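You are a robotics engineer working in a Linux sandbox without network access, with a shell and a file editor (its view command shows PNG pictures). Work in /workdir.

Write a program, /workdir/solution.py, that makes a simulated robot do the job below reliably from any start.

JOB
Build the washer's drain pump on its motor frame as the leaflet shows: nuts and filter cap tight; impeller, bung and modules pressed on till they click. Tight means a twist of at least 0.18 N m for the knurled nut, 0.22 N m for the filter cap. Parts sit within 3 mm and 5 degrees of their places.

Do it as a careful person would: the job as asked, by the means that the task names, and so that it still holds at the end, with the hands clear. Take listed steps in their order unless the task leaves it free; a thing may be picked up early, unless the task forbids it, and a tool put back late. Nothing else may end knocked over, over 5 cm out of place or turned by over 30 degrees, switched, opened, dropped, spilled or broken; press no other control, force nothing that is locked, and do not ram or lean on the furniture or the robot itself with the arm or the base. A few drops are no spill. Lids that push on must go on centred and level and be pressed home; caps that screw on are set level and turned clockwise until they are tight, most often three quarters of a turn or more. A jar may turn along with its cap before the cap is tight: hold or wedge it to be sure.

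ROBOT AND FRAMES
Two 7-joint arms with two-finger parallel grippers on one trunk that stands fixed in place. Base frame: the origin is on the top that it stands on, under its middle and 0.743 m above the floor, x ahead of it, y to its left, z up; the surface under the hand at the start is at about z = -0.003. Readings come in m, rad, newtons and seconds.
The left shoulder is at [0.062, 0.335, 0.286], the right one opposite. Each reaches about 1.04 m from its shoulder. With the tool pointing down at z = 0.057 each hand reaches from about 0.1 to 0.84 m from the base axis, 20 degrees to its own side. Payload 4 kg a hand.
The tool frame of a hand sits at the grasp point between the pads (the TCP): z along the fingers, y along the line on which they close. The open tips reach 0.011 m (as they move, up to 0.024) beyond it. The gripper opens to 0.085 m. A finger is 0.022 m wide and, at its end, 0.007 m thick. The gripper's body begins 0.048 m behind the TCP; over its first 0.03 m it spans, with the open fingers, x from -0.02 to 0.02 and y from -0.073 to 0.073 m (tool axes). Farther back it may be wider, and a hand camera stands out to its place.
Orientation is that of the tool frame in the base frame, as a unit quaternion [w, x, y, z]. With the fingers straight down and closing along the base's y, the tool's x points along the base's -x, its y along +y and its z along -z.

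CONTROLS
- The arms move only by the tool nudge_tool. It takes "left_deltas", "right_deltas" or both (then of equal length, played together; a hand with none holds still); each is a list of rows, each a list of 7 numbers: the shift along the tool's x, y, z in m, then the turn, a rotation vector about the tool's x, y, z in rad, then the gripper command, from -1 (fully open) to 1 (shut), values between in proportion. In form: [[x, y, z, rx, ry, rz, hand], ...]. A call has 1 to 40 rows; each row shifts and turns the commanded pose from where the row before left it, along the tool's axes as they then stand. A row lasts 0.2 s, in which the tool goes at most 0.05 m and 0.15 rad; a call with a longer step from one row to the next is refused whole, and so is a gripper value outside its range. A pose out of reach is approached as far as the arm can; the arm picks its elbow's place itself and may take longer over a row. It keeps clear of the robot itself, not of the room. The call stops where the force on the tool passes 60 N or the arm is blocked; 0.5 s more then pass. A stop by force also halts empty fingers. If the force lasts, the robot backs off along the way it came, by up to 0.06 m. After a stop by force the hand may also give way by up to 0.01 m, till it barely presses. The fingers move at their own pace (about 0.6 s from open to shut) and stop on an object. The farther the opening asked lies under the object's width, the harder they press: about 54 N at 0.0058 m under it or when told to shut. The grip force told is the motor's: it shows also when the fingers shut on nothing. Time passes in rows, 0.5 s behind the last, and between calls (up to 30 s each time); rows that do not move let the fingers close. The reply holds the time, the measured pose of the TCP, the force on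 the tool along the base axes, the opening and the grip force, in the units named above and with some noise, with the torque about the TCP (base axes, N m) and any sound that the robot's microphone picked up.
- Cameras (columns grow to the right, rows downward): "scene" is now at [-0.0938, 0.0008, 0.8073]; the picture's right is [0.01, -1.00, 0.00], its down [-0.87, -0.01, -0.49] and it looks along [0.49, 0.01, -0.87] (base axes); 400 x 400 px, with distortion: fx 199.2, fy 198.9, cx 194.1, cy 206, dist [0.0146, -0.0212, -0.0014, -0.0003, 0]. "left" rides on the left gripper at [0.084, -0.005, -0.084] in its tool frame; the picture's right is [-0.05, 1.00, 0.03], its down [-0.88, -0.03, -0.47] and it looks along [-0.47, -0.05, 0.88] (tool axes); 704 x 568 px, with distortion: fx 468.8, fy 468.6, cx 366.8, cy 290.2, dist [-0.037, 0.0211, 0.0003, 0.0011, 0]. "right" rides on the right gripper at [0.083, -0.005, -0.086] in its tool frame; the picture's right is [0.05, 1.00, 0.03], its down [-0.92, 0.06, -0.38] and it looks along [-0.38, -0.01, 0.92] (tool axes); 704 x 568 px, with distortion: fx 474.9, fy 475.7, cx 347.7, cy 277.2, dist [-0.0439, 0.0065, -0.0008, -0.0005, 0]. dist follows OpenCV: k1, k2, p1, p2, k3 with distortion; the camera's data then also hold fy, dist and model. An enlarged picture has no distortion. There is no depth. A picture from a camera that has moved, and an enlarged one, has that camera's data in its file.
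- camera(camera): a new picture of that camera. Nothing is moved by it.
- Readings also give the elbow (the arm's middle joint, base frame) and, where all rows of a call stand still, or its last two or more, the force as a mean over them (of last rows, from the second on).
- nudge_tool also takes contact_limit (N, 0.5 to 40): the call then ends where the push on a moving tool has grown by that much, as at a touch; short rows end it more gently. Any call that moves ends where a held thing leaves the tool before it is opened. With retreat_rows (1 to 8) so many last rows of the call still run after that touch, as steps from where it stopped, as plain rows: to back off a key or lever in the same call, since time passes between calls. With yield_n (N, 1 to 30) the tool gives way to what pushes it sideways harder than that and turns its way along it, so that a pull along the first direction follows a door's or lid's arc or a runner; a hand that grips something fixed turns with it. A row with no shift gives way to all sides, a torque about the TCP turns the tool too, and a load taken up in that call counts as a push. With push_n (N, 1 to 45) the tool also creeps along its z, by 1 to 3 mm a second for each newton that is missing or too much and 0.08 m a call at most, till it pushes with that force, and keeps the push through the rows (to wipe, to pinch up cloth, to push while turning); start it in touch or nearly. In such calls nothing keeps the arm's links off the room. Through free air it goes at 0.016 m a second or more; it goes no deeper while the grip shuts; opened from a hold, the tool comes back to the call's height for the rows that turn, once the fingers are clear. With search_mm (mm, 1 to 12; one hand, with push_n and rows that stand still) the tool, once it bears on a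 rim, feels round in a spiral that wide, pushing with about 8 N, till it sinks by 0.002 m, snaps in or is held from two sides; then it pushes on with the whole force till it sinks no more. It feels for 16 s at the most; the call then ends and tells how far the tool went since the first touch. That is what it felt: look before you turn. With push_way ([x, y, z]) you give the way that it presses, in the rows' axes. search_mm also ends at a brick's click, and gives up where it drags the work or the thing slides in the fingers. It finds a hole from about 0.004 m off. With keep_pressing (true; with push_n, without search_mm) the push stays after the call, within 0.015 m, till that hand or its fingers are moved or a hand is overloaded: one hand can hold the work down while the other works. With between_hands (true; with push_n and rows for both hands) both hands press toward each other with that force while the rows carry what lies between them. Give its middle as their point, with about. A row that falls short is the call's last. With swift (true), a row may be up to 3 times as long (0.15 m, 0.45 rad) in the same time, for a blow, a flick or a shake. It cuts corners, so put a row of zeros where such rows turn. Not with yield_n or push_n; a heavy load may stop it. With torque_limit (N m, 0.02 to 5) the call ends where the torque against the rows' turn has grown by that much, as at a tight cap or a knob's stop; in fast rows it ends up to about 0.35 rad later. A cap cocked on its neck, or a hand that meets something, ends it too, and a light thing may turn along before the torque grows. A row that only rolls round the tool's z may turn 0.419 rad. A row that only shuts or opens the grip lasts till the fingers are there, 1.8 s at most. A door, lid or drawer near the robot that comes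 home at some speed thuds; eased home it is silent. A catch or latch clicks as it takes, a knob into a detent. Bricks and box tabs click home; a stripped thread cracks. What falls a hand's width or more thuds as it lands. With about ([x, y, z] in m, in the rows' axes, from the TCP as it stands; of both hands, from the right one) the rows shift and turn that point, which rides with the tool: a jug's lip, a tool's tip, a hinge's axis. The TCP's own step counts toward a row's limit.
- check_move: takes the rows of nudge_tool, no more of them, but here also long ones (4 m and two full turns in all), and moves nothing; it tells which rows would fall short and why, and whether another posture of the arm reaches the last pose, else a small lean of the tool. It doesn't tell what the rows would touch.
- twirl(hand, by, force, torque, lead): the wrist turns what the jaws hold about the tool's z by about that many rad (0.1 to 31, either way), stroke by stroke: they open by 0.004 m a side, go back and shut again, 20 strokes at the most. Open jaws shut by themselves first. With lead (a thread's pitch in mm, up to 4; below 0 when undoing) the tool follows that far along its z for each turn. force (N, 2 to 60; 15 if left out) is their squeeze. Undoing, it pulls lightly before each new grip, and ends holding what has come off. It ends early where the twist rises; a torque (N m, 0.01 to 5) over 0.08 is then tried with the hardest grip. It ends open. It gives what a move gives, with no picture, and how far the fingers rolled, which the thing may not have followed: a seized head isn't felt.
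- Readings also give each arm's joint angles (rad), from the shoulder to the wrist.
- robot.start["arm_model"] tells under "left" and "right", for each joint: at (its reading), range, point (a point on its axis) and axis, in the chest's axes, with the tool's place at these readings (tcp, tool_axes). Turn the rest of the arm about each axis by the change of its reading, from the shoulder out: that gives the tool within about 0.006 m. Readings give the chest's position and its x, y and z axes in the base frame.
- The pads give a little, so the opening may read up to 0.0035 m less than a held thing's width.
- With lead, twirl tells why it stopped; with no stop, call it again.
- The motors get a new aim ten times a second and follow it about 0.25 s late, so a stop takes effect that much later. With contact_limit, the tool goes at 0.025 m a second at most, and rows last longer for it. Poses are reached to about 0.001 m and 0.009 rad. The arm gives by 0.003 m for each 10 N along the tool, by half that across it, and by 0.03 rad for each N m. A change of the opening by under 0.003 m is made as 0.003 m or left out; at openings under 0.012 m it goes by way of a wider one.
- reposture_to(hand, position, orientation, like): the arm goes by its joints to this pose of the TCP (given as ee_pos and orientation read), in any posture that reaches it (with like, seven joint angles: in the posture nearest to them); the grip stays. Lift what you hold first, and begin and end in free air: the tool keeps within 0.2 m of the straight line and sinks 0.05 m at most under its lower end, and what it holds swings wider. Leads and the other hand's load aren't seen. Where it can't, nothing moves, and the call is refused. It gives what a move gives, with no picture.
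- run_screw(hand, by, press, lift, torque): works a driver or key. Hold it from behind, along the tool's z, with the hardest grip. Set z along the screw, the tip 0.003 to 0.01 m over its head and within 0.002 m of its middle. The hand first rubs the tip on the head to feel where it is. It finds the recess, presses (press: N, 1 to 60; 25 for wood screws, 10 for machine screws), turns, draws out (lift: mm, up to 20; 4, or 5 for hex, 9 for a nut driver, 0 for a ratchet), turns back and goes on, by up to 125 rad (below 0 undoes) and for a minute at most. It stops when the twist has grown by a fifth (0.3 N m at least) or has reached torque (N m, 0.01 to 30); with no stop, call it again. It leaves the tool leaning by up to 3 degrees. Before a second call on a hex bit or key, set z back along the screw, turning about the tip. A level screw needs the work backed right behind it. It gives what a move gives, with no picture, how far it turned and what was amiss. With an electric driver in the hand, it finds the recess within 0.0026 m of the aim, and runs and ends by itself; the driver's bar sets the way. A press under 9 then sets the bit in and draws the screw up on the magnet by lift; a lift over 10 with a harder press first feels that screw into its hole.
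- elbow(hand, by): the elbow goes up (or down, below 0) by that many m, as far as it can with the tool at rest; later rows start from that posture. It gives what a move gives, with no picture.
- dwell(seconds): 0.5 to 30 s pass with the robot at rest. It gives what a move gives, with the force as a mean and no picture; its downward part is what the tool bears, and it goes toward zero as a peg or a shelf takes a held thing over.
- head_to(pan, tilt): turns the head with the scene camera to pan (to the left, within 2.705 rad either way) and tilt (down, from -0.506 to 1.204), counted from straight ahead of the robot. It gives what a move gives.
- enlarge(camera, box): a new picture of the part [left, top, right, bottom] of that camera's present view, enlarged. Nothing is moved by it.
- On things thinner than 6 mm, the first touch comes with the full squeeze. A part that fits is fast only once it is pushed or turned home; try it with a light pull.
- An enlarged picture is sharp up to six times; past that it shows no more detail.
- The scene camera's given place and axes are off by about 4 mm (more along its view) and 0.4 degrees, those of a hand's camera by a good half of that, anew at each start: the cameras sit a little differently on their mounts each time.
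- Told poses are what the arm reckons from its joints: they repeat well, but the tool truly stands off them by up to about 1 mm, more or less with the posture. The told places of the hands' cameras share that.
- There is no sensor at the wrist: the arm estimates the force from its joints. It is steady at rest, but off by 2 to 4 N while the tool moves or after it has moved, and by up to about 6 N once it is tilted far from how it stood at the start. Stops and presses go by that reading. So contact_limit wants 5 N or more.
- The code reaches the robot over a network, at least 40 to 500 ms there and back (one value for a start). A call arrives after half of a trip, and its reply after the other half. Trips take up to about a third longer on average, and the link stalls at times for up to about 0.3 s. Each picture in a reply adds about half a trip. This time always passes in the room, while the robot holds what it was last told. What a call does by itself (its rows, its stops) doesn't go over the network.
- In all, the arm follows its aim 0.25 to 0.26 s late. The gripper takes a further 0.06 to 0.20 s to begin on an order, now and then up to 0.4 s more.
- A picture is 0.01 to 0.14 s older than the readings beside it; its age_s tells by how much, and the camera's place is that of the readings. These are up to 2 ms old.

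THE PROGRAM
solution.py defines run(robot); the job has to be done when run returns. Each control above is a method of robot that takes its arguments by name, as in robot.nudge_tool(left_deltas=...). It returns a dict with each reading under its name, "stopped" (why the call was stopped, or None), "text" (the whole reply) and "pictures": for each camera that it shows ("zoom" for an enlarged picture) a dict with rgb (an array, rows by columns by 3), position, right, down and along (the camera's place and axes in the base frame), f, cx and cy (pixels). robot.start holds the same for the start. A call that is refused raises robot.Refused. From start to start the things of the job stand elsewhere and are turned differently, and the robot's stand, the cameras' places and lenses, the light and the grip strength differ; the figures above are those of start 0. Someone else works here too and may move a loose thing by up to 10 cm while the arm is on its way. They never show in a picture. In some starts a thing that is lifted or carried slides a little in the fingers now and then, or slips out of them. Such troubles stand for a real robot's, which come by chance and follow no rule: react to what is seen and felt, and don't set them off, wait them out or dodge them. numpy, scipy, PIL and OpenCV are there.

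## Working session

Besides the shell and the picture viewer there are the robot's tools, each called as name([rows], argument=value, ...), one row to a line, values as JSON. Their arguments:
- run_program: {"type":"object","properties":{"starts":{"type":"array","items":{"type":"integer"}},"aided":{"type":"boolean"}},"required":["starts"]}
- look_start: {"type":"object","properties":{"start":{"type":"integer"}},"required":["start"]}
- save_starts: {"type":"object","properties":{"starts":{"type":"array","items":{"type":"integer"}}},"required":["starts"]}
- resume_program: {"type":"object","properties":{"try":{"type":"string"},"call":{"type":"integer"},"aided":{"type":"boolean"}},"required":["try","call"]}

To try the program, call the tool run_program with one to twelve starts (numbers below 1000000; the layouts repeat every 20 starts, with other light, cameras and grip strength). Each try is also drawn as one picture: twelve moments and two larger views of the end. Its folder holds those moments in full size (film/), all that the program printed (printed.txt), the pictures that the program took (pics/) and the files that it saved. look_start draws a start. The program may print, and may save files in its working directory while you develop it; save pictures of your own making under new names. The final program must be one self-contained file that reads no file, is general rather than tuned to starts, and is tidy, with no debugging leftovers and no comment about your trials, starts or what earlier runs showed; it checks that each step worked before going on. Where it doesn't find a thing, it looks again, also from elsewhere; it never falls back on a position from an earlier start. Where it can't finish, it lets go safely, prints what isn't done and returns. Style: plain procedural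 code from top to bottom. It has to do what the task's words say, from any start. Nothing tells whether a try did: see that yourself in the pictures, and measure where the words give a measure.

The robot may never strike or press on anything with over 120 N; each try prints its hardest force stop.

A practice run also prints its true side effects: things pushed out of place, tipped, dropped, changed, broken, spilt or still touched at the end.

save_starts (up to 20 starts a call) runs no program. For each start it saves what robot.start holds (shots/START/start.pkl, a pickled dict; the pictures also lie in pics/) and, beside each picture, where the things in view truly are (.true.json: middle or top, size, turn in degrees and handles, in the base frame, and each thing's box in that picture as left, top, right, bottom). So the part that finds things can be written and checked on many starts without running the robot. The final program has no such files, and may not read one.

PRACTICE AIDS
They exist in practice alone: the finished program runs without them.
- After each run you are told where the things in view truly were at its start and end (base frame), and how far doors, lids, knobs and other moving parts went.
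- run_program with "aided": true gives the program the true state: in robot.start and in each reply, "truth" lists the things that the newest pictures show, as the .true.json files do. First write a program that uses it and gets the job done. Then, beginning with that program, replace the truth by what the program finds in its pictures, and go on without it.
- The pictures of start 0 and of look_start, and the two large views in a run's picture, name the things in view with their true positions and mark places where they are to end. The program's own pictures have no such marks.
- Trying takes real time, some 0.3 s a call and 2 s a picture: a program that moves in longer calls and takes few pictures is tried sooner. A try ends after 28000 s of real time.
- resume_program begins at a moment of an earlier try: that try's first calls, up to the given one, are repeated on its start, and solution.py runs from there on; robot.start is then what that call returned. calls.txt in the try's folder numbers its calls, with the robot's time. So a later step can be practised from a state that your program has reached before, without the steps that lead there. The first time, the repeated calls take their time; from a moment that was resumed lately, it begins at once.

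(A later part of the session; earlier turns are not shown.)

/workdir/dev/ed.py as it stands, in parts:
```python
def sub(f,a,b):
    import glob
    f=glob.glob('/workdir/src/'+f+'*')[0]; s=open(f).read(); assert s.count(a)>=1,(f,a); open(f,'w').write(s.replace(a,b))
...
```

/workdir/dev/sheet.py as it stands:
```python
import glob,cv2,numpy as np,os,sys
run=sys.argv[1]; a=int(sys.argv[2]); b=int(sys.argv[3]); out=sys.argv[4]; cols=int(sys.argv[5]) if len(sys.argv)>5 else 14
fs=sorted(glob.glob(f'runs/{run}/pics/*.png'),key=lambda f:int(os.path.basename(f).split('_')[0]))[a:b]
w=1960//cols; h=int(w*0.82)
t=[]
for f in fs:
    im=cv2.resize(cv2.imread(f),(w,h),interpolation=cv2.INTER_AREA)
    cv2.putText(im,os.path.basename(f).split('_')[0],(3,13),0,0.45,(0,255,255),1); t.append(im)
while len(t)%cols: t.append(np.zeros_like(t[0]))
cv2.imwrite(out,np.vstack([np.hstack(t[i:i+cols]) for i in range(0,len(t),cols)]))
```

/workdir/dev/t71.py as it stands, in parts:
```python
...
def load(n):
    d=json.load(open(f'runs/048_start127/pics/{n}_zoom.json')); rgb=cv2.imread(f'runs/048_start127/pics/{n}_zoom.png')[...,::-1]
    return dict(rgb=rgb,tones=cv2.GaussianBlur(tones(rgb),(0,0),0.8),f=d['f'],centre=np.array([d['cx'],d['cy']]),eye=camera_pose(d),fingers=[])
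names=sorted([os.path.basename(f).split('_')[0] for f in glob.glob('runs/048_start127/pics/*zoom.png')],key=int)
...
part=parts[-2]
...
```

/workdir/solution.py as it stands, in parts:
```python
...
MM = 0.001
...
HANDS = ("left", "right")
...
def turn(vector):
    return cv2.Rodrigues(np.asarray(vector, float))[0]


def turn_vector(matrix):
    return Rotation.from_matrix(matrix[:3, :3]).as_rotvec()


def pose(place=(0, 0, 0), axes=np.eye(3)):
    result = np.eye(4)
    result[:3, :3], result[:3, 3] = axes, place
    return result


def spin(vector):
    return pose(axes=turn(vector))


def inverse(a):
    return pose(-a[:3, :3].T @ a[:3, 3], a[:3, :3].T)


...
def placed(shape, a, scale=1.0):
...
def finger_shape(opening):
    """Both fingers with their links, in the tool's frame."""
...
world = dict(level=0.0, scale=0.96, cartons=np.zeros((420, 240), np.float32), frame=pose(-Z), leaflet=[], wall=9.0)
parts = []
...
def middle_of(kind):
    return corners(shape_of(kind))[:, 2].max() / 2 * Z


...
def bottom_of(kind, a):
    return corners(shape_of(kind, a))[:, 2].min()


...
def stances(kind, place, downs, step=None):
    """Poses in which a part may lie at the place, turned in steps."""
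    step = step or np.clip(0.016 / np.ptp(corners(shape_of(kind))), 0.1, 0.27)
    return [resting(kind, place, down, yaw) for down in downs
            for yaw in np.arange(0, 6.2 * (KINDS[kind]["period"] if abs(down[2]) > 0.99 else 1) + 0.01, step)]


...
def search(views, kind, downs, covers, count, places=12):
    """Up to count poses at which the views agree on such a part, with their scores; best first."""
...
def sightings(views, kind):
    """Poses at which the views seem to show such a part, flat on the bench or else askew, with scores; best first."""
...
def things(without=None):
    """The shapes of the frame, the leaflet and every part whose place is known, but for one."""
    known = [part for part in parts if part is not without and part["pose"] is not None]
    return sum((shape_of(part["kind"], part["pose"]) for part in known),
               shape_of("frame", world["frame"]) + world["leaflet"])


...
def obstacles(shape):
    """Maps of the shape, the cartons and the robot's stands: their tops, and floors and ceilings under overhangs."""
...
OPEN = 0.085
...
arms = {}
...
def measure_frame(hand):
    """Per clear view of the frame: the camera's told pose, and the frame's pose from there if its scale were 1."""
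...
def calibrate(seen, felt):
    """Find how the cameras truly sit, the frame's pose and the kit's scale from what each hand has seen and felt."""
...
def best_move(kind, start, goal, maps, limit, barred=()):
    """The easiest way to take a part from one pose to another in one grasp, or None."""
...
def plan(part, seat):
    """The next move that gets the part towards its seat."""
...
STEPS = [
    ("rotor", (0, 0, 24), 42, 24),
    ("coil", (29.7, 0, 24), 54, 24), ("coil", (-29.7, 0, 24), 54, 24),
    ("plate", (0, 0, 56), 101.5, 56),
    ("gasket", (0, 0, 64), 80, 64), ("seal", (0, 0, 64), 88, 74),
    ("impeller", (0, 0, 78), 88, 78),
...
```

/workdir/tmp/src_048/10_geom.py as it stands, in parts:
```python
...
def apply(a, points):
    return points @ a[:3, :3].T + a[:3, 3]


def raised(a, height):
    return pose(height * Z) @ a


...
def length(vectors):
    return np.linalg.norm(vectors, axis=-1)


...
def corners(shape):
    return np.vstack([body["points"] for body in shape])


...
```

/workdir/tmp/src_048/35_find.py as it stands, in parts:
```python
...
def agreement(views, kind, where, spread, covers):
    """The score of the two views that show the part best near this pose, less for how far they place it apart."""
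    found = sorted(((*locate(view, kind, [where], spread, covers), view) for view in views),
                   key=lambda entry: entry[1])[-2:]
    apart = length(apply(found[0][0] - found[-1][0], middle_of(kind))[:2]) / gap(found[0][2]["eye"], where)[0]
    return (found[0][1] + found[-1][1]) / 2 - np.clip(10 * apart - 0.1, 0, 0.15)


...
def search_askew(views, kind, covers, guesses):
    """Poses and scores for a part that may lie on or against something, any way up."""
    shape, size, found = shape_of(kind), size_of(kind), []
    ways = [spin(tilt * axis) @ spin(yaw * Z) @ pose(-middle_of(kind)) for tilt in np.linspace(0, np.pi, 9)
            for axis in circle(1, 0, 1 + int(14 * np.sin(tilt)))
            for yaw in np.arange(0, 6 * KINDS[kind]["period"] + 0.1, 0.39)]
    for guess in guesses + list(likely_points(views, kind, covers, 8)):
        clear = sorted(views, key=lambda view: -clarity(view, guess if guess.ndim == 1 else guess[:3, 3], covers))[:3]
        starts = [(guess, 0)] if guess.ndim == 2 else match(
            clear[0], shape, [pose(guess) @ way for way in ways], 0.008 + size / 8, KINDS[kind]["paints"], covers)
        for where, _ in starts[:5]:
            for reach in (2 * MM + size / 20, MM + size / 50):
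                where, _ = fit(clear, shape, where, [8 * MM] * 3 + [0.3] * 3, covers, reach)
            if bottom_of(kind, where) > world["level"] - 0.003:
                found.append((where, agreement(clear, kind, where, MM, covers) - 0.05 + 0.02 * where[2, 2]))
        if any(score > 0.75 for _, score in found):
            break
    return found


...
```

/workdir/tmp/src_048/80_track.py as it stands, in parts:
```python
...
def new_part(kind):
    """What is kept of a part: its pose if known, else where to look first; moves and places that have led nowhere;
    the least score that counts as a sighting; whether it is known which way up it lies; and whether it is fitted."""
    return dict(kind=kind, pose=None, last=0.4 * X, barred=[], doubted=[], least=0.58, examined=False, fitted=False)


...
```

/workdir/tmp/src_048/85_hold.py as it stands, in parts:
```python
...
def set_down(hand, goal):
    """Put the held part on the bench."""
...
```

```bash
cd /workdir && sed -n '1,/^d=best_move/p' dev/t71.py > dev/t73.py; cat >> dev/t73.py <<'E'
world['scale']=0.93
for level in (-0.0045,-0.005,-0.0055):
  world['level']=level
  for ns in ((856,859,862),(891,894,897),(1109,1112,1115)):
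    part['pose']=None
    vs=[load(n) for n in ns]
    f=sightings(vs,'cut-out'); w,s=f[0]
    if w[:3,2]@[1,1,0]>0: w=w@pose(2*middle_of('cut-out'),turn(np.pi*Y))
    d=best_move('cut-out',w,part['seat'],obstacles(things(part)),4.0)
    print(level,ns,round(s,2),'bottom',round((bottom_of('cut-out',w)-level)/MM,2),np.round(w[2,:3],3),d and d['cost'])
rng=np.random.default_rng(0); n=0
for k in range(40):
    world['frame']=pose((0.493+rng.uniform(-1,1)*MM,-0.015+rng.uniform(-1,1)*MM,world['level']),turn(np.radians(-83+rng.uniform(-.6,.6))*Z))
    world['scale']=rng.uniform(0.925,0.935); size=world['scale']*MM
    for p,(kind,place,entry,left) in zip(parts[:-1],STEPS):
        p['pose']=p['seat']=world['frame']@pose(size*np.array(place))
    maps=obstacles(things(part))
    w0=min(stances('cut-out',np.array([0.3,-0.06,world['level']]),[Y],np.pi/4),key=lambda w:w[:3,2]@[1,1,0])
    print([ (lambda d:d and round(float(d['cost']),2))(best_move('cut-out',w0@spin(h*Z)@spin(e),part['seat'],maps,4.0)) for h in (0,np.pi) for e in (0*X,0.003*X,-0.003*X,0.003*Z,0.02*X,-0.02*X)])
E
python3 dev/t73.py solution.py
```

```text
[array([ 0.3   , -0.06  , -0.0045]), array([ 0.246 ,  0.026 , -0.0045]), array([ 0.32  ,  0.094 , -0.0045])]
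-0.0045 (856, 859, 862) 0.8 bottom -2.98 [-0.02  -1.    -0.002] 1.412887420286712
-0.0045 (891, 894, 897) 0.6 bottom -0.01 [ 0. -1.  0.] 0.25616593006450866
-0.0045 (1109, 1112, 1115) 0.55 bottom -0.01 [ 0. -1.  0.] 0.25617962516594645
-0.005 (856, 859, 862) 0.79 bottom -2.47 [-0.02  -1.    -0.002] 1.3628291971746855
-0.005 (891, 894, 897) 0.79 bottom -2.95 [-0.019 -1.    -0.014] 1.4099020613938462
-0.005 (1109, 1112, 1115) 0.63 bottom -0.01 [-0. -1.  0.] 0.2561795574814876
-0.0055 (856, 859, 862) 0.79 bottom -1.98 [-0.02  -1.    -0.002] 1.3129613096175154
-0.0055 (891, 894, 897) 0.79 bottom -2.45 [-0.02  -1.    -0.014] 1.3609883112461556
-0.0055 (1109, 1112, 1115) 0.75 bottom -2.65 [-0.037 -0.999 -0.004] 1.4174170314472252
[0.26, 0.26, 0.26, 0.26, 1.07, 0.26, 0.26, 0.26, 0.26, 0.26, 0.26, 1.07]
[0.26, 0.26, 0.26, 0.26, 1.07, 0.26, 0.26, 0.26, 0.26, 0.26, 0.26, 1.07]
[0.26, 0.26, 0.26, 0.26, 0.58, 0.26, 0.26, 0.26, 0.26, 0.26, 0.26, 0.58]
[0.26, 0.26, 0.26, 0.26, 1.07, 0.26, 0.26, 0.26, 0.26, 0.26, 0.26, 1.07]
[0.26, 0.26, 0.26, 0.26, 1.07, 0.26, 0.26, 0.26, 0.26, 0.26, 0.26, 1.07]
[0.26, 0.26, 0.26, 0.26, 1.07, 0.26, 0.26, 0.26, 0.26, 0.26, 0.26, 1.07]
[0.26, 0.26, 0.26, 0.26, 0.58, 0.26, 0.26, 0.26, 0.26, 0.26, 0.26, 0.58]
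[0.26, 0.26, 0.26, 0.26, 1.07, 0.26, 0.26, 0.26, 0.26, 0.26, 0.26, 1.07]
[0.09, 0.09, 0.09, 0.09, 0.58, 0.09, 0.09, 0.09, 0.09, 0.09, 0.09, 0.58]
[0.26, 0.26, 0.26, 0.26, 1.07, 0.26, 0.26, 0.26, 0.26, 0.26, 0.26, 1.07]
[0.26, 0.26, 0.26, 0.26, 0.58, 0.26, 0.26, 0.26, 0.26, 0.26, 0.26, 0.58]
[0.26, 0.26, 0.26, 0.26, 1.07, 0.26, 0.26, 0.26, 0.26, 0.26, 0.26, 1.07]
[0.26, 0.26, 0.26, 0.26, 1.07, 0.26, 0.26, 0.26, 0.26, 0.26, 0.26, 1.07]
[0.26, 0.26, 0.26, 0.26, 1.07, 0.26, 0.26, 0.26, 0.26, 0.26, 0.26, 1.07]
[0.26, 0.26, 0.26, 0.26, 1.07, 0.26, 0.26, 0.26, 0.26, 0.26, 0.26, 1.07]
[0.26, 0.26, 0.26, 0.26, 1.07, 0.26, 0.26, 0.26, 0.26, 0.26, 0.26, 1.07]
[0.09, 0.09, 0.09, 0.09, 1.07, 0.09, 0.09, 0.09, 0.09, 0.09, 0.09, 1.07]
[0.09, 0.09, 0.09, 0.09, 1.07, 0.26, 0.09, 0.09, 0.09, 0.09, 0.26, 1.07]
[0.26, 0.26, 0.26, 0.26, 1.07, 0.26, 0.26, 0.26, 0.26, 0.26, 0.26, 1.07]
[0.26, 0.26, 0.26, 0.26, 1.07, 0.26, 0.26, 0.26, 0.26, 0.26, 0.26, 1.07]
[0.26, 0.26, 0.26, 0.26, 1.07, 0.26, 0.26, 0.26, 0.26, 0.26, 0.26, 1.07]
[0.26, 0.26, 0.26, 0.26, 1.07, 0.26, 0.26, 0.26, 0.26, 0.26, 0.26, 1.07]
[0.26, 0.26, 0.26, 0.26, 1.07, 0.26, 0.26, 0.26, 0.26, 0.26, 0.26, 1.07]
[0.26, 0.26, 0.26, 0.26, 1.07, 0.26, 0.26, 0.26, 0.26, 0.26, 0.26, 1.07]
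[0.26, 0.26, 0.26, 0.26, 1.07, 0.26, 0.26, 0.26, 0.26, 0.26, 0.26, 1.07]
[0.26, 0.26, 0.26, 0.26, 0.58, 0.26, 0.26, 0.26, 0.26, 0.26, 0.26, 0.58]
[0.26, 0.26, 0.26, 0.26, 1.07, 0.26, 0.26, 0.26, 0.26, 0.26, 0.26, 1.07]
[0.26, 0.26, 0.26, 0.26, 1.07, 0.26, 0.26, 0.26, 0.26, 0.26, 0.26, 1.07]
[0.26, 0.26, 0.26, 0.26, 1.07, 0.26, 0.26, 0.26, 0.26, 0.26, 0.26, 1.07]
[0.26, 0.26, 0.26, 0.26, 1.07, 0.26, 0.26, 0.26, 0.26, 0.26, 0.26, 1.07]
[0.26, 0.26, 0.26, 0.26, 0.58, 0.26, 0.26, 0.26, 0.26, 0.26, 0.26, 0.58]
[0.26, 0.26, 0.26, 0.26, 1.07, 0.26, 0.26, 0.26, 0.26, 0.26, 0.26, 1.07]
[0.26, 0.26, 0.26, 0.26, 0.58, 0.26, 0.26, 0.26, 0.26, 0.26, 0.26, 0.58]
[0.26, 0.26, 0.26, 0.26, 1.07, 0.26, 0.26, 0.26, 0.26, 0.26, 0.26, 1.07]
[0.26, 0.26, 0.26, 0.26, 1.07, 0.26, 0.26, 0.26, 0.26, 0.26, 0.26, 1.07]
[0.26, 0.26, 0.26, 0.26, 1.07, 0.26, 0.26, 0.26, 0.26, 0.26, 0.26, 1.07]
[0.26, 0.26, 0.26, 0.26, 0.58, 0.26, 0.26, 0.26, 0.26, 0.26, 0.26, 0.58]
[0.26, 0.26, 0.26, 0.26, 0.58, 0.26, 0.26, 0.26, 0.26, 0.26, 0.26, 0.58]
[0.26, 0.26, 0.26, 0.26, 1.07, 0.26, 0.26, 0.26, 0.26, 0.26, 0.26, 1.07]
[0.26, 0.26, 0.26, 0.26, 1.07, 0.26, 0.26, 0.26, 0.26, 0.26, 0.26, 1.07]
```

```bash
cd /workdir && sed -n '1,/^d=best_move/p' dev/t71.py > dev/t74.py; cat >> dev/t74.py <<'E'
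world['scale']=0.93
print(names[10:26])
def handed(n,hand):
    v=load(n); v['hand']=hand; v['tool']=v['eye']@inverse(arms[hand]['mount']); v['eye']=v['eye']@arms[hand]['trim']; v['fingers']=placed(finger_shape(OPEN),v['tool']); return v
frame_views=lambda hand:[handed(n,hand) for n in (names[12:17] if hand=='right' else names[17:22])]
seen={h:measure_frame(h) for h in HANDS[::-1]}
calibrate(seen,{h:[-0.0047+0.024*0.93] for h in HANDS})
print(world['level'],world['scale'],[(np.round(arms[h]['trim'][:3,3]/MM,1),np.round(turn_vector(arms[h]['trim']),4)) for h in HANDS])
size=world['scale']*MM
for p,(kind,place,entry,left) in zip(parts[:-1],STEPS):
    p['pose']=p['seat']=world['frame']@pose(size*np.array(place))
for ns in ((856,859,862),(891,894,897),(928,931,934),(965,968,971),(1001,1004,1007),(1037,1040,1043),(1074,1077,1080),(1109,1112,1115)):
    part['pose']=None
    vs=[handed(n,'right') for n in ns]
    flat=search(vs,'cut-out',[Y],things(),1)
    f=sightings(vs,'cut-out'); w,s=f[0]
    if w[:3,2]@[1,1,0]>0: w=w@pose(2*middle_of('cut-out'),turn(np.pi*Y))
    d=best_move('cut-out',w,part['seat'],obstacles(things(part)),4.0)
    part['pose']=w; p=plan(part,part['seat'])
    print(ns,'flat',round(flat[0][1],2),'best',round(s,2),'bottom',round((bottom_of('cut-out',w)-world['level'])/MM,2),np.round(w[2,:3],3),d and round(d['cost'],2),'halfway' in p, np.round(p['goal'][:3,2],2))
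E
python3 dev/t74.py solution.py
```

```text
[array([ 0.3   , -0.06  , -0.0045]), array([ 0.246 ,  0.026 , -0.0045]), array([ 0.32  ,  0.094 , -0.0045])]
['041', '044', '050', '055', '060', '065', '069', '084', '089', '093', '098', '102', '117', '121', '123', '129']
-0.0047350992672503985 0.9314906174529102 [(array([0.5, 0.5, 1.6]), array([-0.0022,  0.0013,  0.0027])), (array([ 1.1, -0.2, -0.7]), array([-0.0019,  0.0048,  0.003 ]))]
(856, 859, 862) flat 0.77 best 0.88 bottom -2.58 [-0.022 -1.     0.016] 1.38 True [-0.71 -0.71  0.  ]
(891, 894, 897) flat 0.79 best 0.9 bottom -2.82 [-0.028 -1.    -0.002] 1.41 True [-0.71 -0.71  0.  ]
(928, 931, 934) flat 0.78 best 0.89 bottom -2.81 [-0.019 -1.     0.002] 1.39 True [-0.71 -0.71  0.  ]
(965, 968, 971) flat 0.77 best 0.84 bottom -2.74 [-0.014 -1.     0.021] 1.38 True [-0.71 -0.71  0.  ]
(1001, 1004, 1007) flat 0.79 best 0.89 bottom -2.7 [-0.015 -1.    -0.018] 1.38 True [-0.71 -0.71  0.  ]
(1037, 1040, 1043) flat 0.79 best 0.91 bottom -2.76 [-0.024 -1.    -0.004] 1.4 True [-0.71 -0.71  0.  ]
(1074, 1077, 1080) flat 0.79 best 0.88 bottom -2.22 [-0.011 -1.    -0.009] 1.32 True [-0.71 -0.71  0.  ]
(1109, 1112, 1115) flat 0.75 best 0.85 bottom -2.99 [-0.02  -1.     0.006] 1.74 True [-0.71 -0.71  0.  ]
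```

```bash
cd /workdir && for s in 121 122 124 126 128 129 131 133 138; do python3 dev/sheet.py 048_start$s 22 304 tmp/s$s.png 17; done
```

```text
(no output)
```

View /workdir/tmp/s124.png

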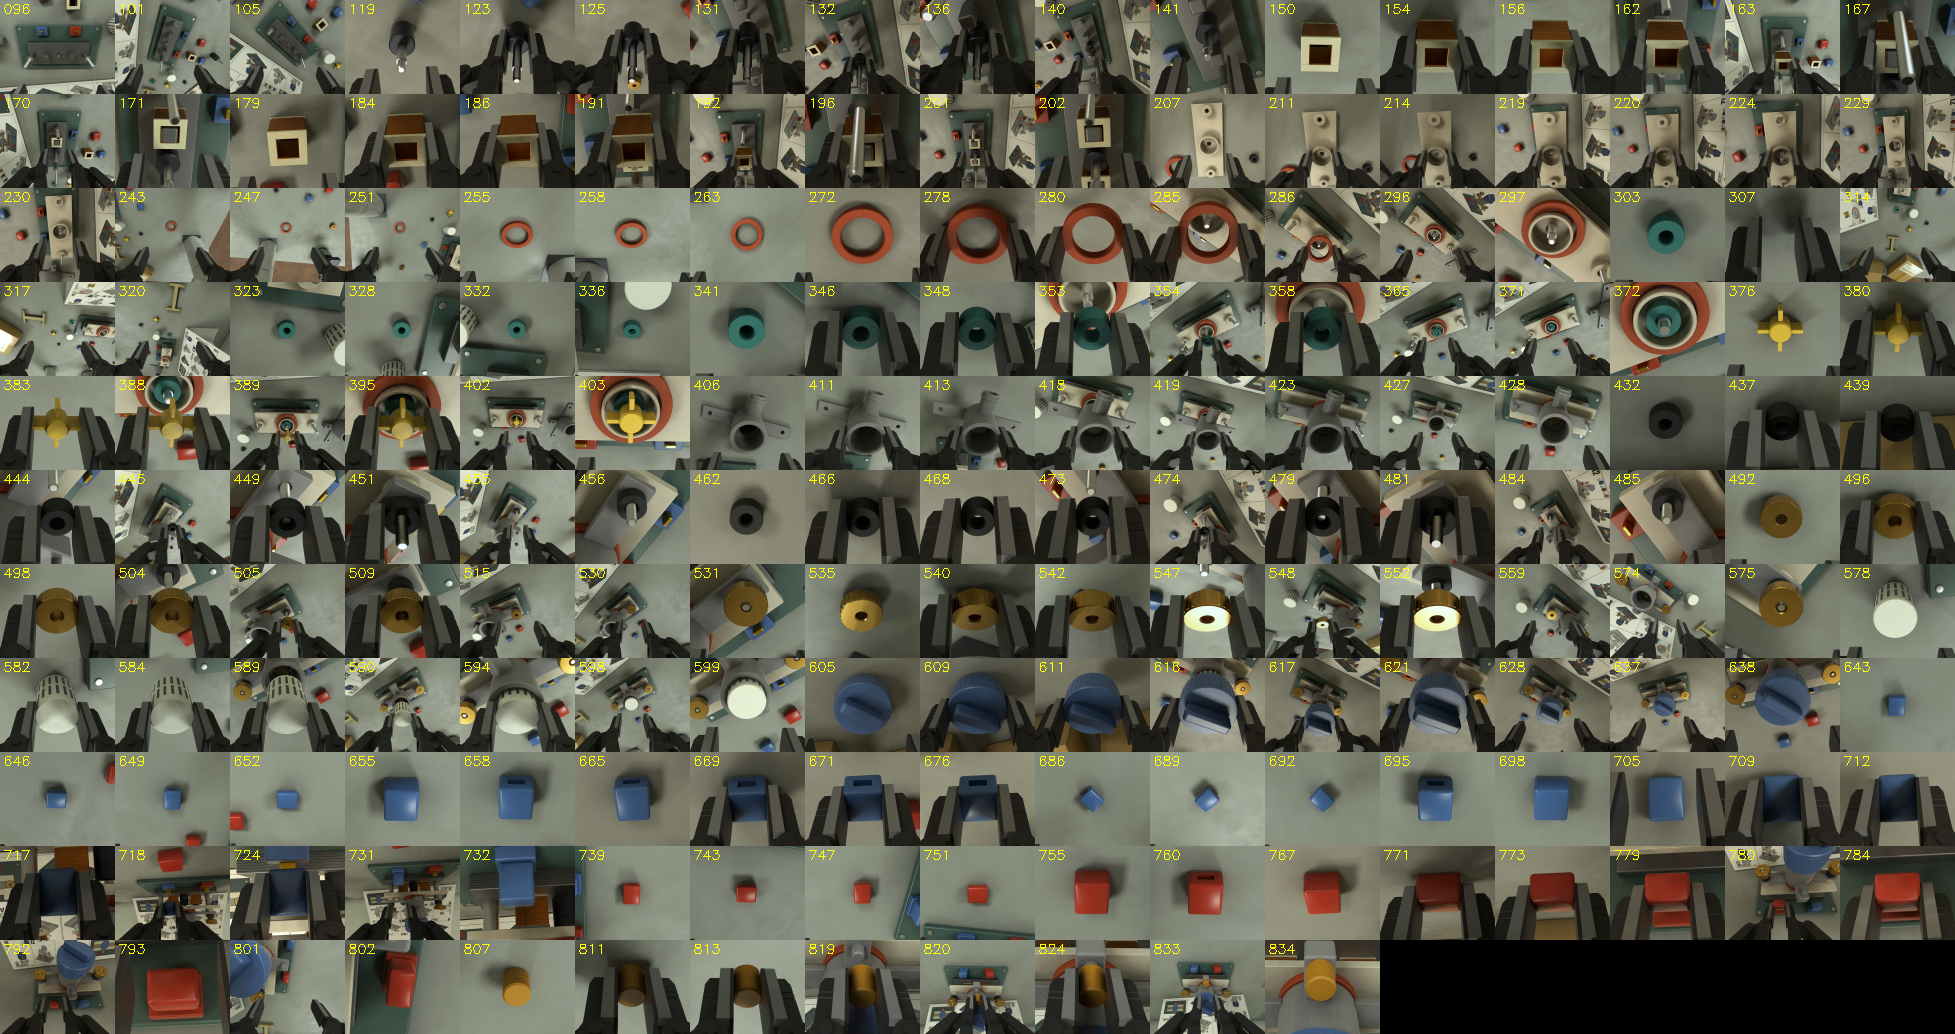

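View /workdir/tmp/s128.png

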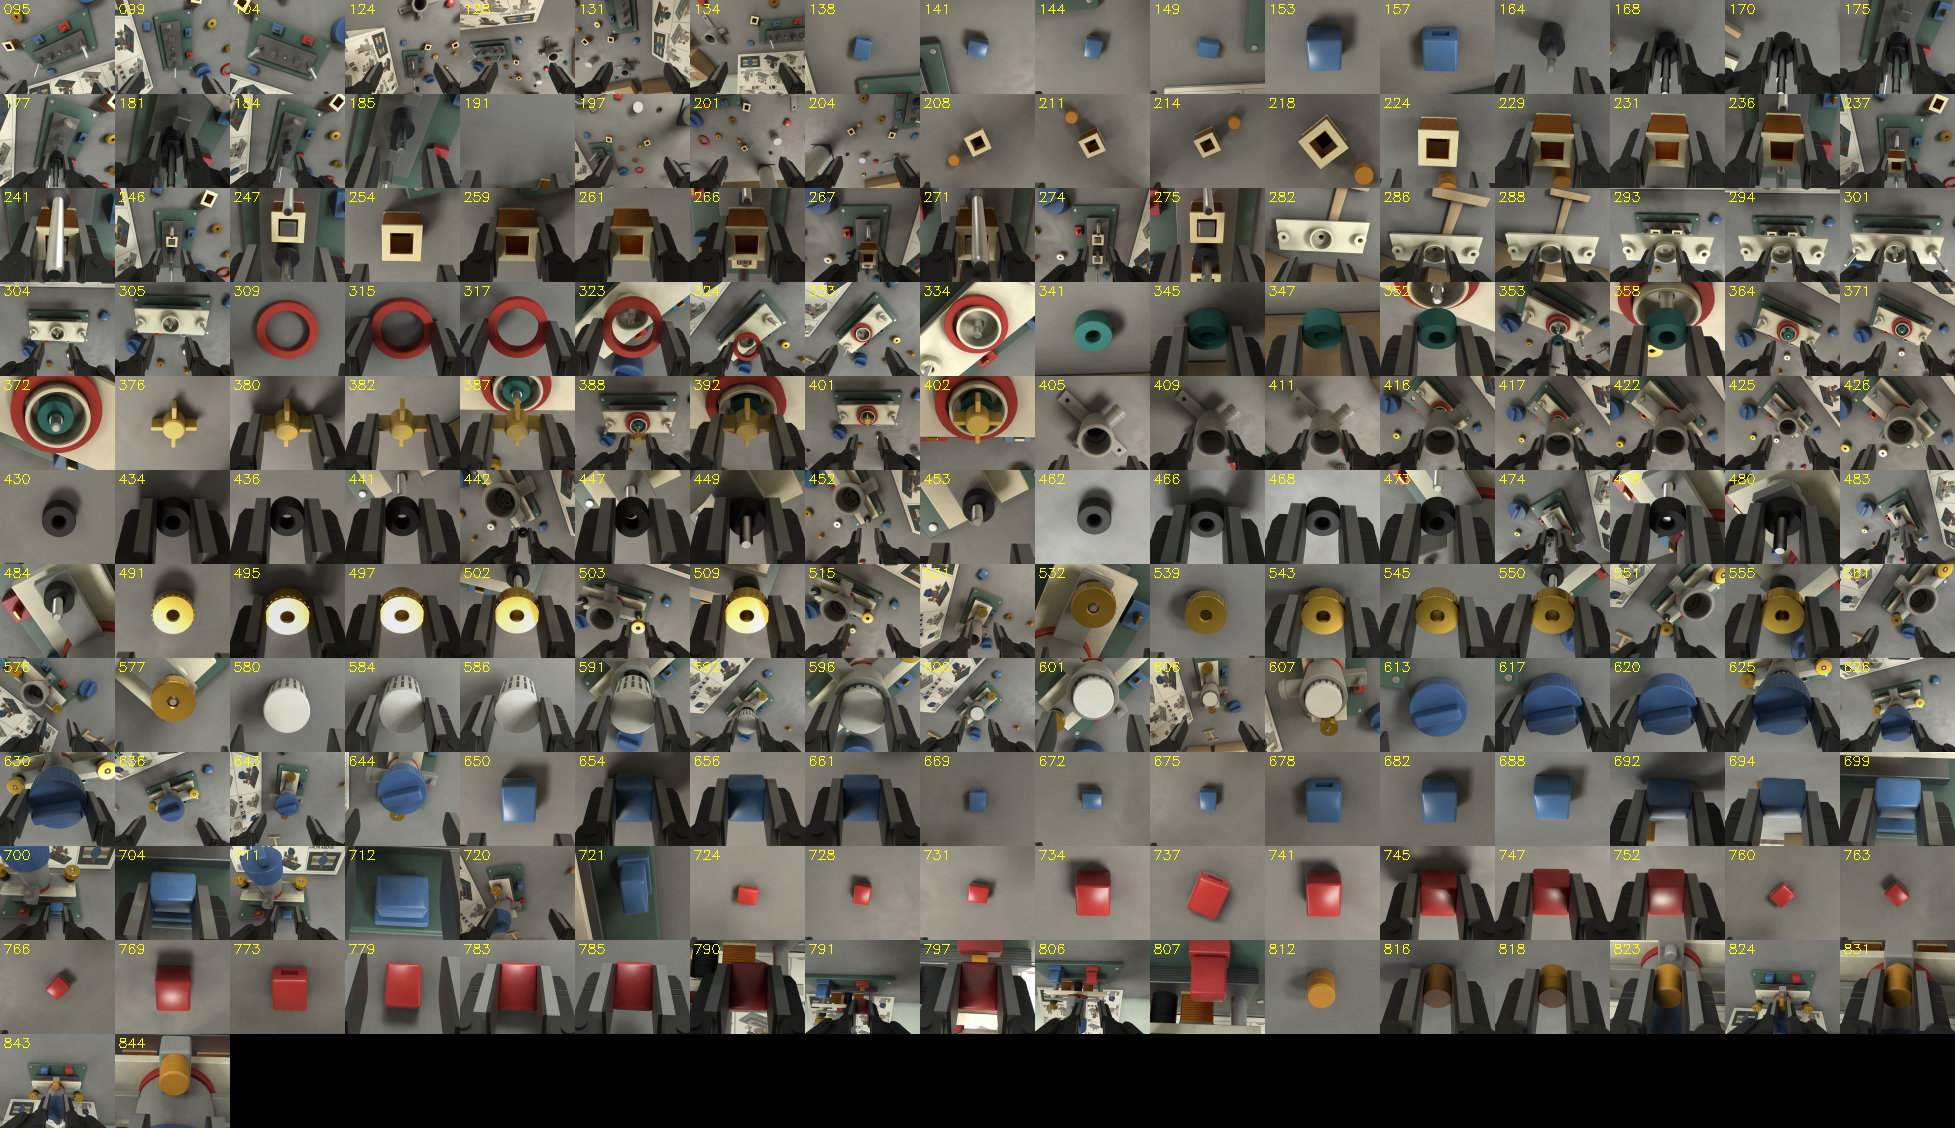

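View /workdir/tmp/s129.png

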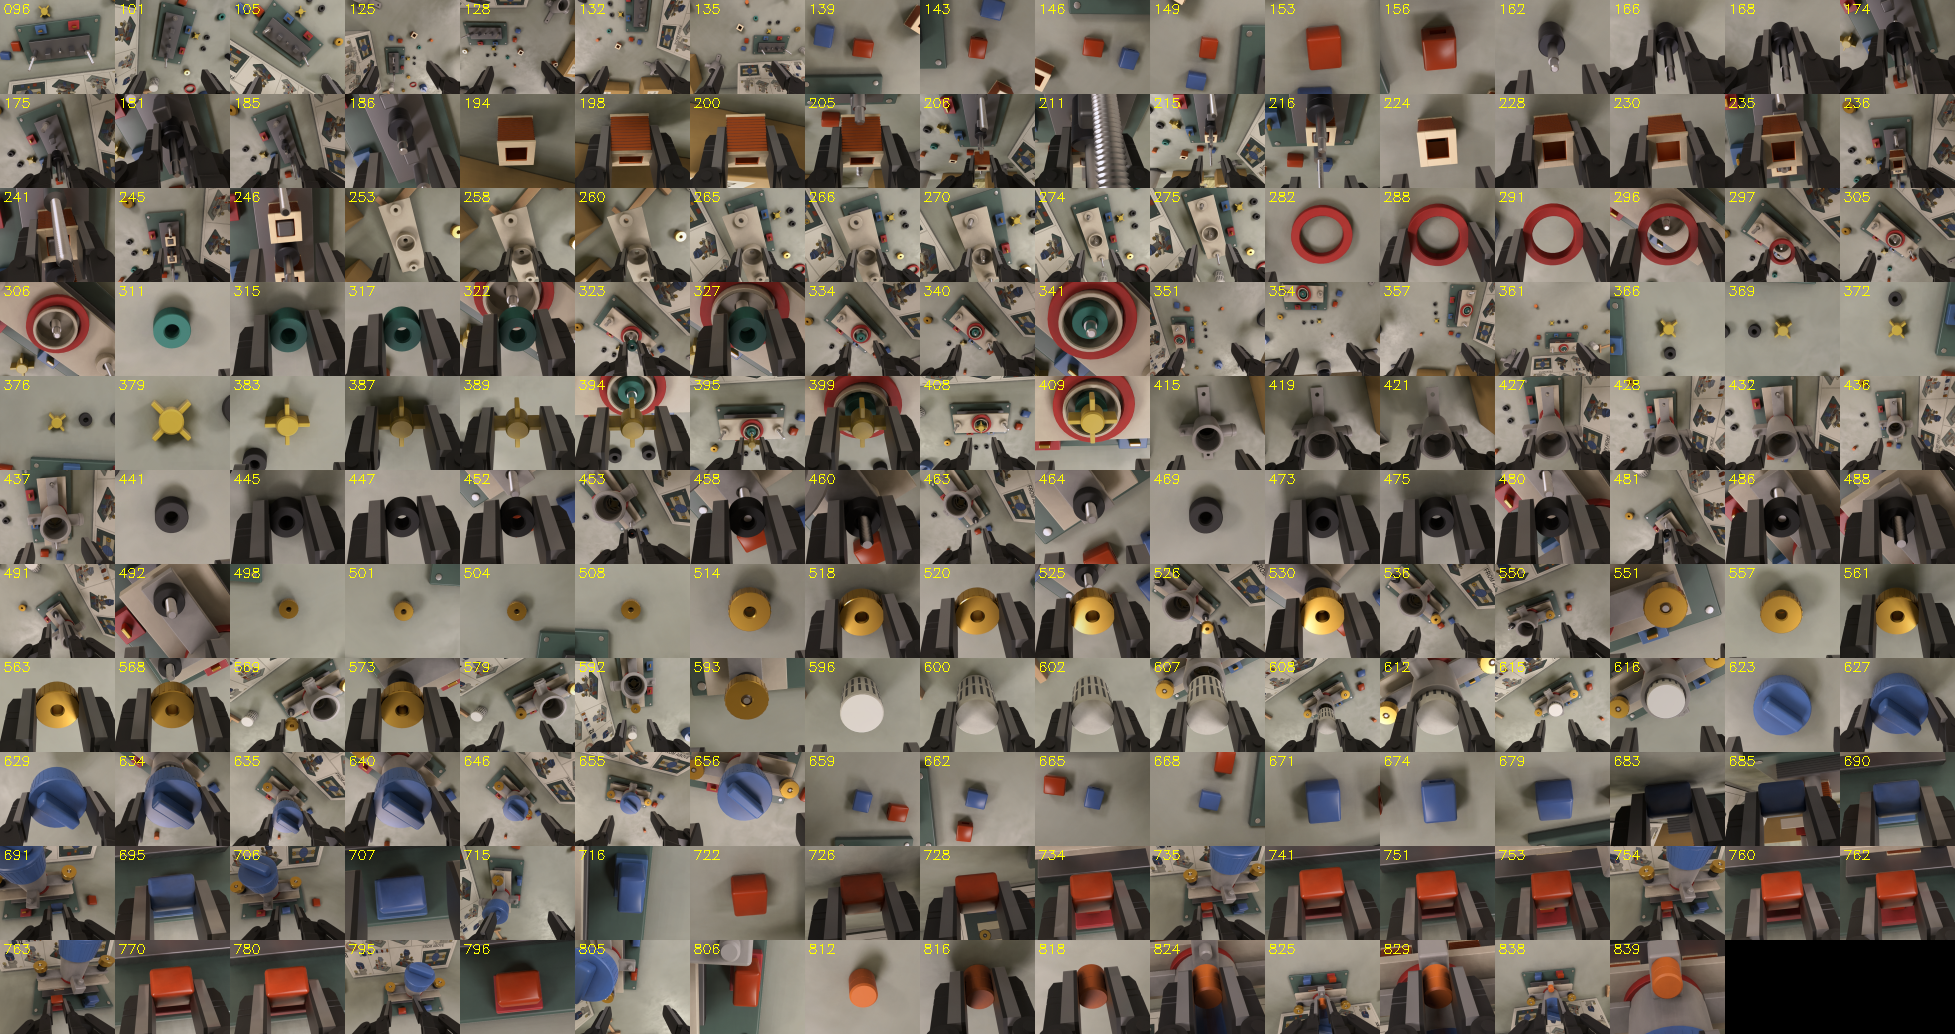

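View /workdir/tmp/s131.png

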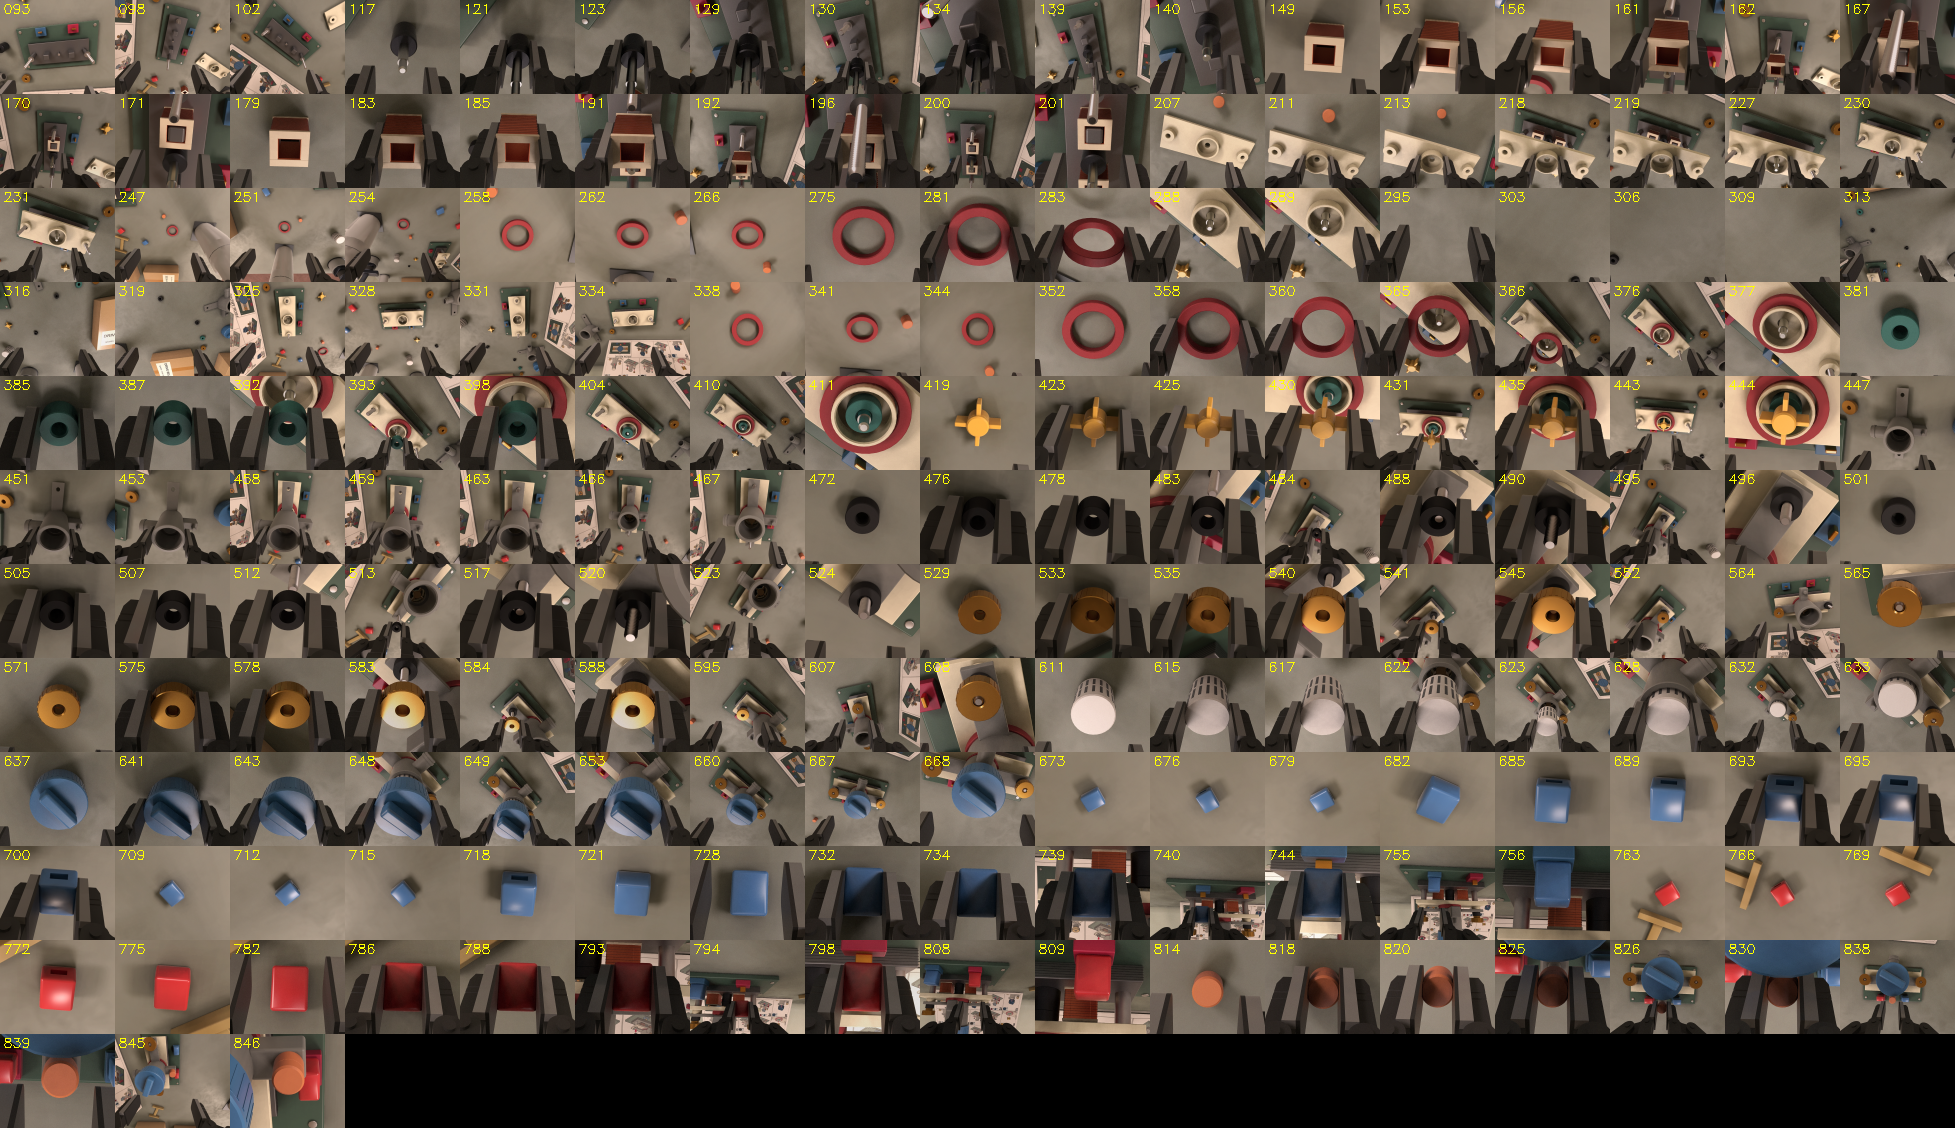

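```bash
cd /workdir && cat dev/ed.py; grep -n "halfway" src/*.py dev/wrap.py; grep -n -A22 "^def best_detour" src/70_plan.py; grep -n -A22 "^def shift" src/90_fit.py
```

```text
def sub(f,a,b):
    import glob
    f=glob.glob('/workdir/src/'+f+'*')[0]; s=open(f).read(); assert s.count(a)>=1,(f,a); open(f,'w').write(s.replace(a,b))
def setfn(f,name,new):
    import glob,re
    f=glob.glob('/workdir/src/'+f+'*')[0]; s=open(f).read(); a=s.index('def '+name+'('); m=re.search(r'\n\n\n',s[a:]); b=a+m.start() if m else len(s)
    open(f,'w').write(s[:a]+new.strip('\n')+s[b:] if new else s[:a]+s[b+3:])
src/70_plan.py:183:            best, limit = dict(first, halfway=True), first["cost"] + second["cost"] + toll - 0.05
src/90_fit.py:216:    note("== plan", part["kind"], hand, "%.2f" % step["cost"], "lean %.0f" % np.degrees(np.arcsin((part["pose"] @ step["grasp"])[2, 0])), "halfway" * ("halfway" in step))
src/90_fit.py:219:    if "halfway" in step:
src/90_fit.py:235:        shift(part, dict(plan(part, min(rests, key=lambda rest: gap(rest, start)[1])), halfway=True))
165:def best_detour(part, seat, maps, limit):
166-    """The easiest move to a rest on the bench from which the part gets to its seat, or else more upright; or None."""
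167-    kind, start, spots, best = part["kind"], part["pose"], free_spots(maps), None
168-    rests = [rest for down in KINDS[kind]["downs"] for spot in spots for rest in stances(kind, spot, [down], np.pi / 4)
169-             if rest[2, 2] > start[2, 2] - 0.5 and is_free(kind, rest, maps["tops"][4])]
170-    rests.sort(key=lambda rest: -round(rest[2, 2]))
171-    # A part that lies at one of the free spots can be turned up from there as well as from any other.
172-    settled = length((apply(start, middle_of(kind)) - spots)[:, :2]).min() < 0.02
173-    routes = [(rest, seat, 0) for rest in rests]
174-    routes += [(rest, goal, 0.8 - 0.4 * goal[2, 2]) for rest in rests for goal in rests
175-               if goal[2, 2] - 0.5 > rest[2, 2] > start[2, 2] + settled - 0.5 and gap(goal, rest)[0] < 0.06]
176-    firsts = {}
177-    for rest, goal, toll in routes:
178-        if id(rest) not in firsts:
179-            firsts[id(rest)] = best_move(kind, start, rest, maps, limit, part["barred"])
180-        first = firsts[id(rest)]
181-        second = first and best_move(kind, rest, goal, maps, limit - first["cost"] - toll)
182-        if second:
183-            best, limit = dict(first, halfway=True), first["cost"] + second["cost"] + toll - 0.05
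184-            if limit - toll < 0.2:
185-                break
186-    return best
187-
208:def shift(part, step):
209-    """Make a planned move, barring it from later plans in case it fails. Returns whether it ends on the pins."""
210-    hand, turned = step["hand"], part["pose"][2, 2] < 0.9
211-    part["barred"].append((hand, part["pose"] @ step["grasp"]))
212-    if "drag" in step:
213-        note("== plan drag", part["kind"], hand, "%.2f" % step["cost"], step["drag"] / MM, (part["pose"] @ step["grasp"])[:3, 2])
214-        drag(part, hand, step["grasp"], step["drag"])
215-        return False
216-    note("== plan", part["kind"], hand, "%.2f" % step["cost"], "lean %.0f" % np.degrees(np.arcsin((part["pose"] @ step["grasp"])[2, 0])), "halfway" * ("halfway" in step))
217-    take(part, hand, step["grasp"])
218-    part["barred"] = []
219-    if "halfway" in step:
220-        set_down(hand, step["goal"])
221-        part["examined"] &= not turned
222-        return False
223-    insert(hand, step["goal"], part["depth"] - part["short"])
224-    return True
225-
226-
227-def clear_away(part, pump):
228-    """Move a part to a free spot while there is room, if this much of the pump would make it hard to get at."""
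229-    if part["pose"] is None:
230-        find_again(part)
```

```bash
cd /workdir && python3 - <<'E'
exec(open('dev/ed.py').read())
sub('35','''                found.append((where, agreement(clear, kind, where, MM, covers) - 0.05 + 0.02 * where[2, 2]))
''','''                score = agreement(clear, kind, where, MM, covers) - 0.05 + 0.02 * where[2, 2]
                # Heights are not seen finely enough to tell a pose from one this near that is flat on the bench.
                flats = [flat for flat in guesses if length(apply(flat - where, corners(shape))).max() < 0.0045]
                found.append((flats[0] if flats else where, score))
''')
sub('70','''def best_detour(part, seat, maps, limit):''','''def times_tried(part, rest):
    """How often the part has been left at about this rest before."""
    return sum(length(apply(rest - earlier, np.array([0 * Z, 0.05 * Z]))).max() < 0.015 for earlier in part["rests"])


def best_detour(part, seat, maps, limit):''')
sub('70','''    firsts = {}
    for rest, goal, toll in routes:
''','''    routes, firsts = [(rest, goal, toll + 0.5 * times_tried(part, rest)) for rest, goal, toll in routes], {}
    for rest, goal, toll in sorted(routes, key=lambda route: round(route[2], 3)):
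''')
sub('90','''    if "halfway" in step:
        set_down(''','''    if "halfway" in step:
        part["rests"].append(step["goal"])
        set_down(''')
sub('80','''    """What is kept of a part: its pose if known, else where to look first; moves and places that have led nowhere;
    the least score that counts as a sighting; whether it is known which way up it lies; and whether it is fitted."""
    return dict(kind=kind, pose=None, last=0.4 * X, barred=[], doubted=[], least=0.58, examined=False, fitted=False)''',
'''    """What is kept of a part: its pose if known, else where to look first; the moves, places and rests already tried;
    the least score that counts as a sighting; whether it is known which way up it lies; and whether it is fitted."""
    return dict(kind=kind, pose=None, last=0.4 * X, barred=[], doubted=[], rests=[],
                least=0.58, examined=False, fitted=False)''')
E
./final tmp/new.py; cat >> dev/t74.py <<'E'
# persistent bias: the toll must lead elsewhere
part['pose']=raised(w0,-2.8*MM)
for k in range(6):
    p=plan(part,part['seat']); print(k,round(p['cost'],2),p['hand'],'halfway' in p,np.round(p['goal'][:3,3],3),np.round(p['goal'][:3,2],2))
    if 'halfway' not in p: break
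    part['rests'].append(p['goal']); part['pose']=raised(p['goal'],-2.8*MM)
E
python3 dev/t74.py tmp/new.py; python3 - <<'E'
import glob,cv2,numpy as np,os
t=[]
for s in [121,124,128,131]:
    fs=sorted(glob.glob(f'/workdir/runs/048_start{s}/film/*.png'))
    im=cv2.imread(fs[-1]); print(im.shape)
E
ls pics | head
```

```text
[array([ 0.3   , -0.06  , -0.0045]), array([ 0.246 ,  0.026 , -0.0045]), array([ 0.32  ,  0.094 , -0.0045])]
['041', '044', '050', '055', '060', '065', '069', '084', '089', '093', '098', '102', '117', '121', '123', '129']
-0.0047350992672503985 0.9314906174529102 [(array([0.5, 0.5, 1.6]), array([-0.0022,  0.0013,  0.0027])), (array([ 1.1, -0.2, -0.7]), array([-0.0019,  0.0048,  0.003 ]))]
(856, 859, 862) flat 0.77 best 0.88 bottom -0.01 [-0. -1.  0.] 0.26 False [0. 0. 1.]
(891, 894, 897) flat 0.79 best 0.9 bottom -0.01 [-0. -1.  0.] 0.26 False [0. 0. 1.]
(928, 931, 934) flat 0.78 best 0.89 bottom -0.01 [-0. -1.  0.] 0.26 False [0. 0. 1.]
(965, 968, 971) flat 0.77 best 0.84 bottom -0.01 [ 0. -1.  0.] 0.26 False [0. 0. 1.]
(1001, 1004, 1007) flat 0.79 best 0.89 bottom -0.01 [-0. -1.  0.] 0.26 False [0. 0. 1.]
(1037, 1040, 1043) flat 0.79 best 0.91 bottom -0.01 [-0. -1.  0.] 0.26 False [0. 0. 1.]
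(1074, 1077, 1080) flat 0.79 best 0.88 bottom -0.01 [ 0. -1.  0.] 0.26 False [0. 0. 1.]
(1109, 1112, 1115) flat 0.75 best 0.85 bottom -0.01 [ 0. -1.  0.] 0.26 False [0. 0. 1.]
0 0.0 right True [ 0.309 -0.051  0.002] [-0.71 -0.71  0.  ]
1 0.01 left True [ 0.291 -0.069  0.002] [0.71 0.71 0.  ]
2 0.0 right True [0.255 0.017 0.002] [-0.71  0.71  0.  ]
3 0.01 right True [0.234 0.026 0.002] [ 1. -0.  0.]
4 0.01 right True [0.331 0.083 0.002] [-0.71  0.71  0.  ]
5 0.0 left True [0.334 0.092 0.002] [-1.  0.  0.]
(400, 640, 3)
(400, 640, 3)
(400, 640, 3)
(400, 640, 3)
```

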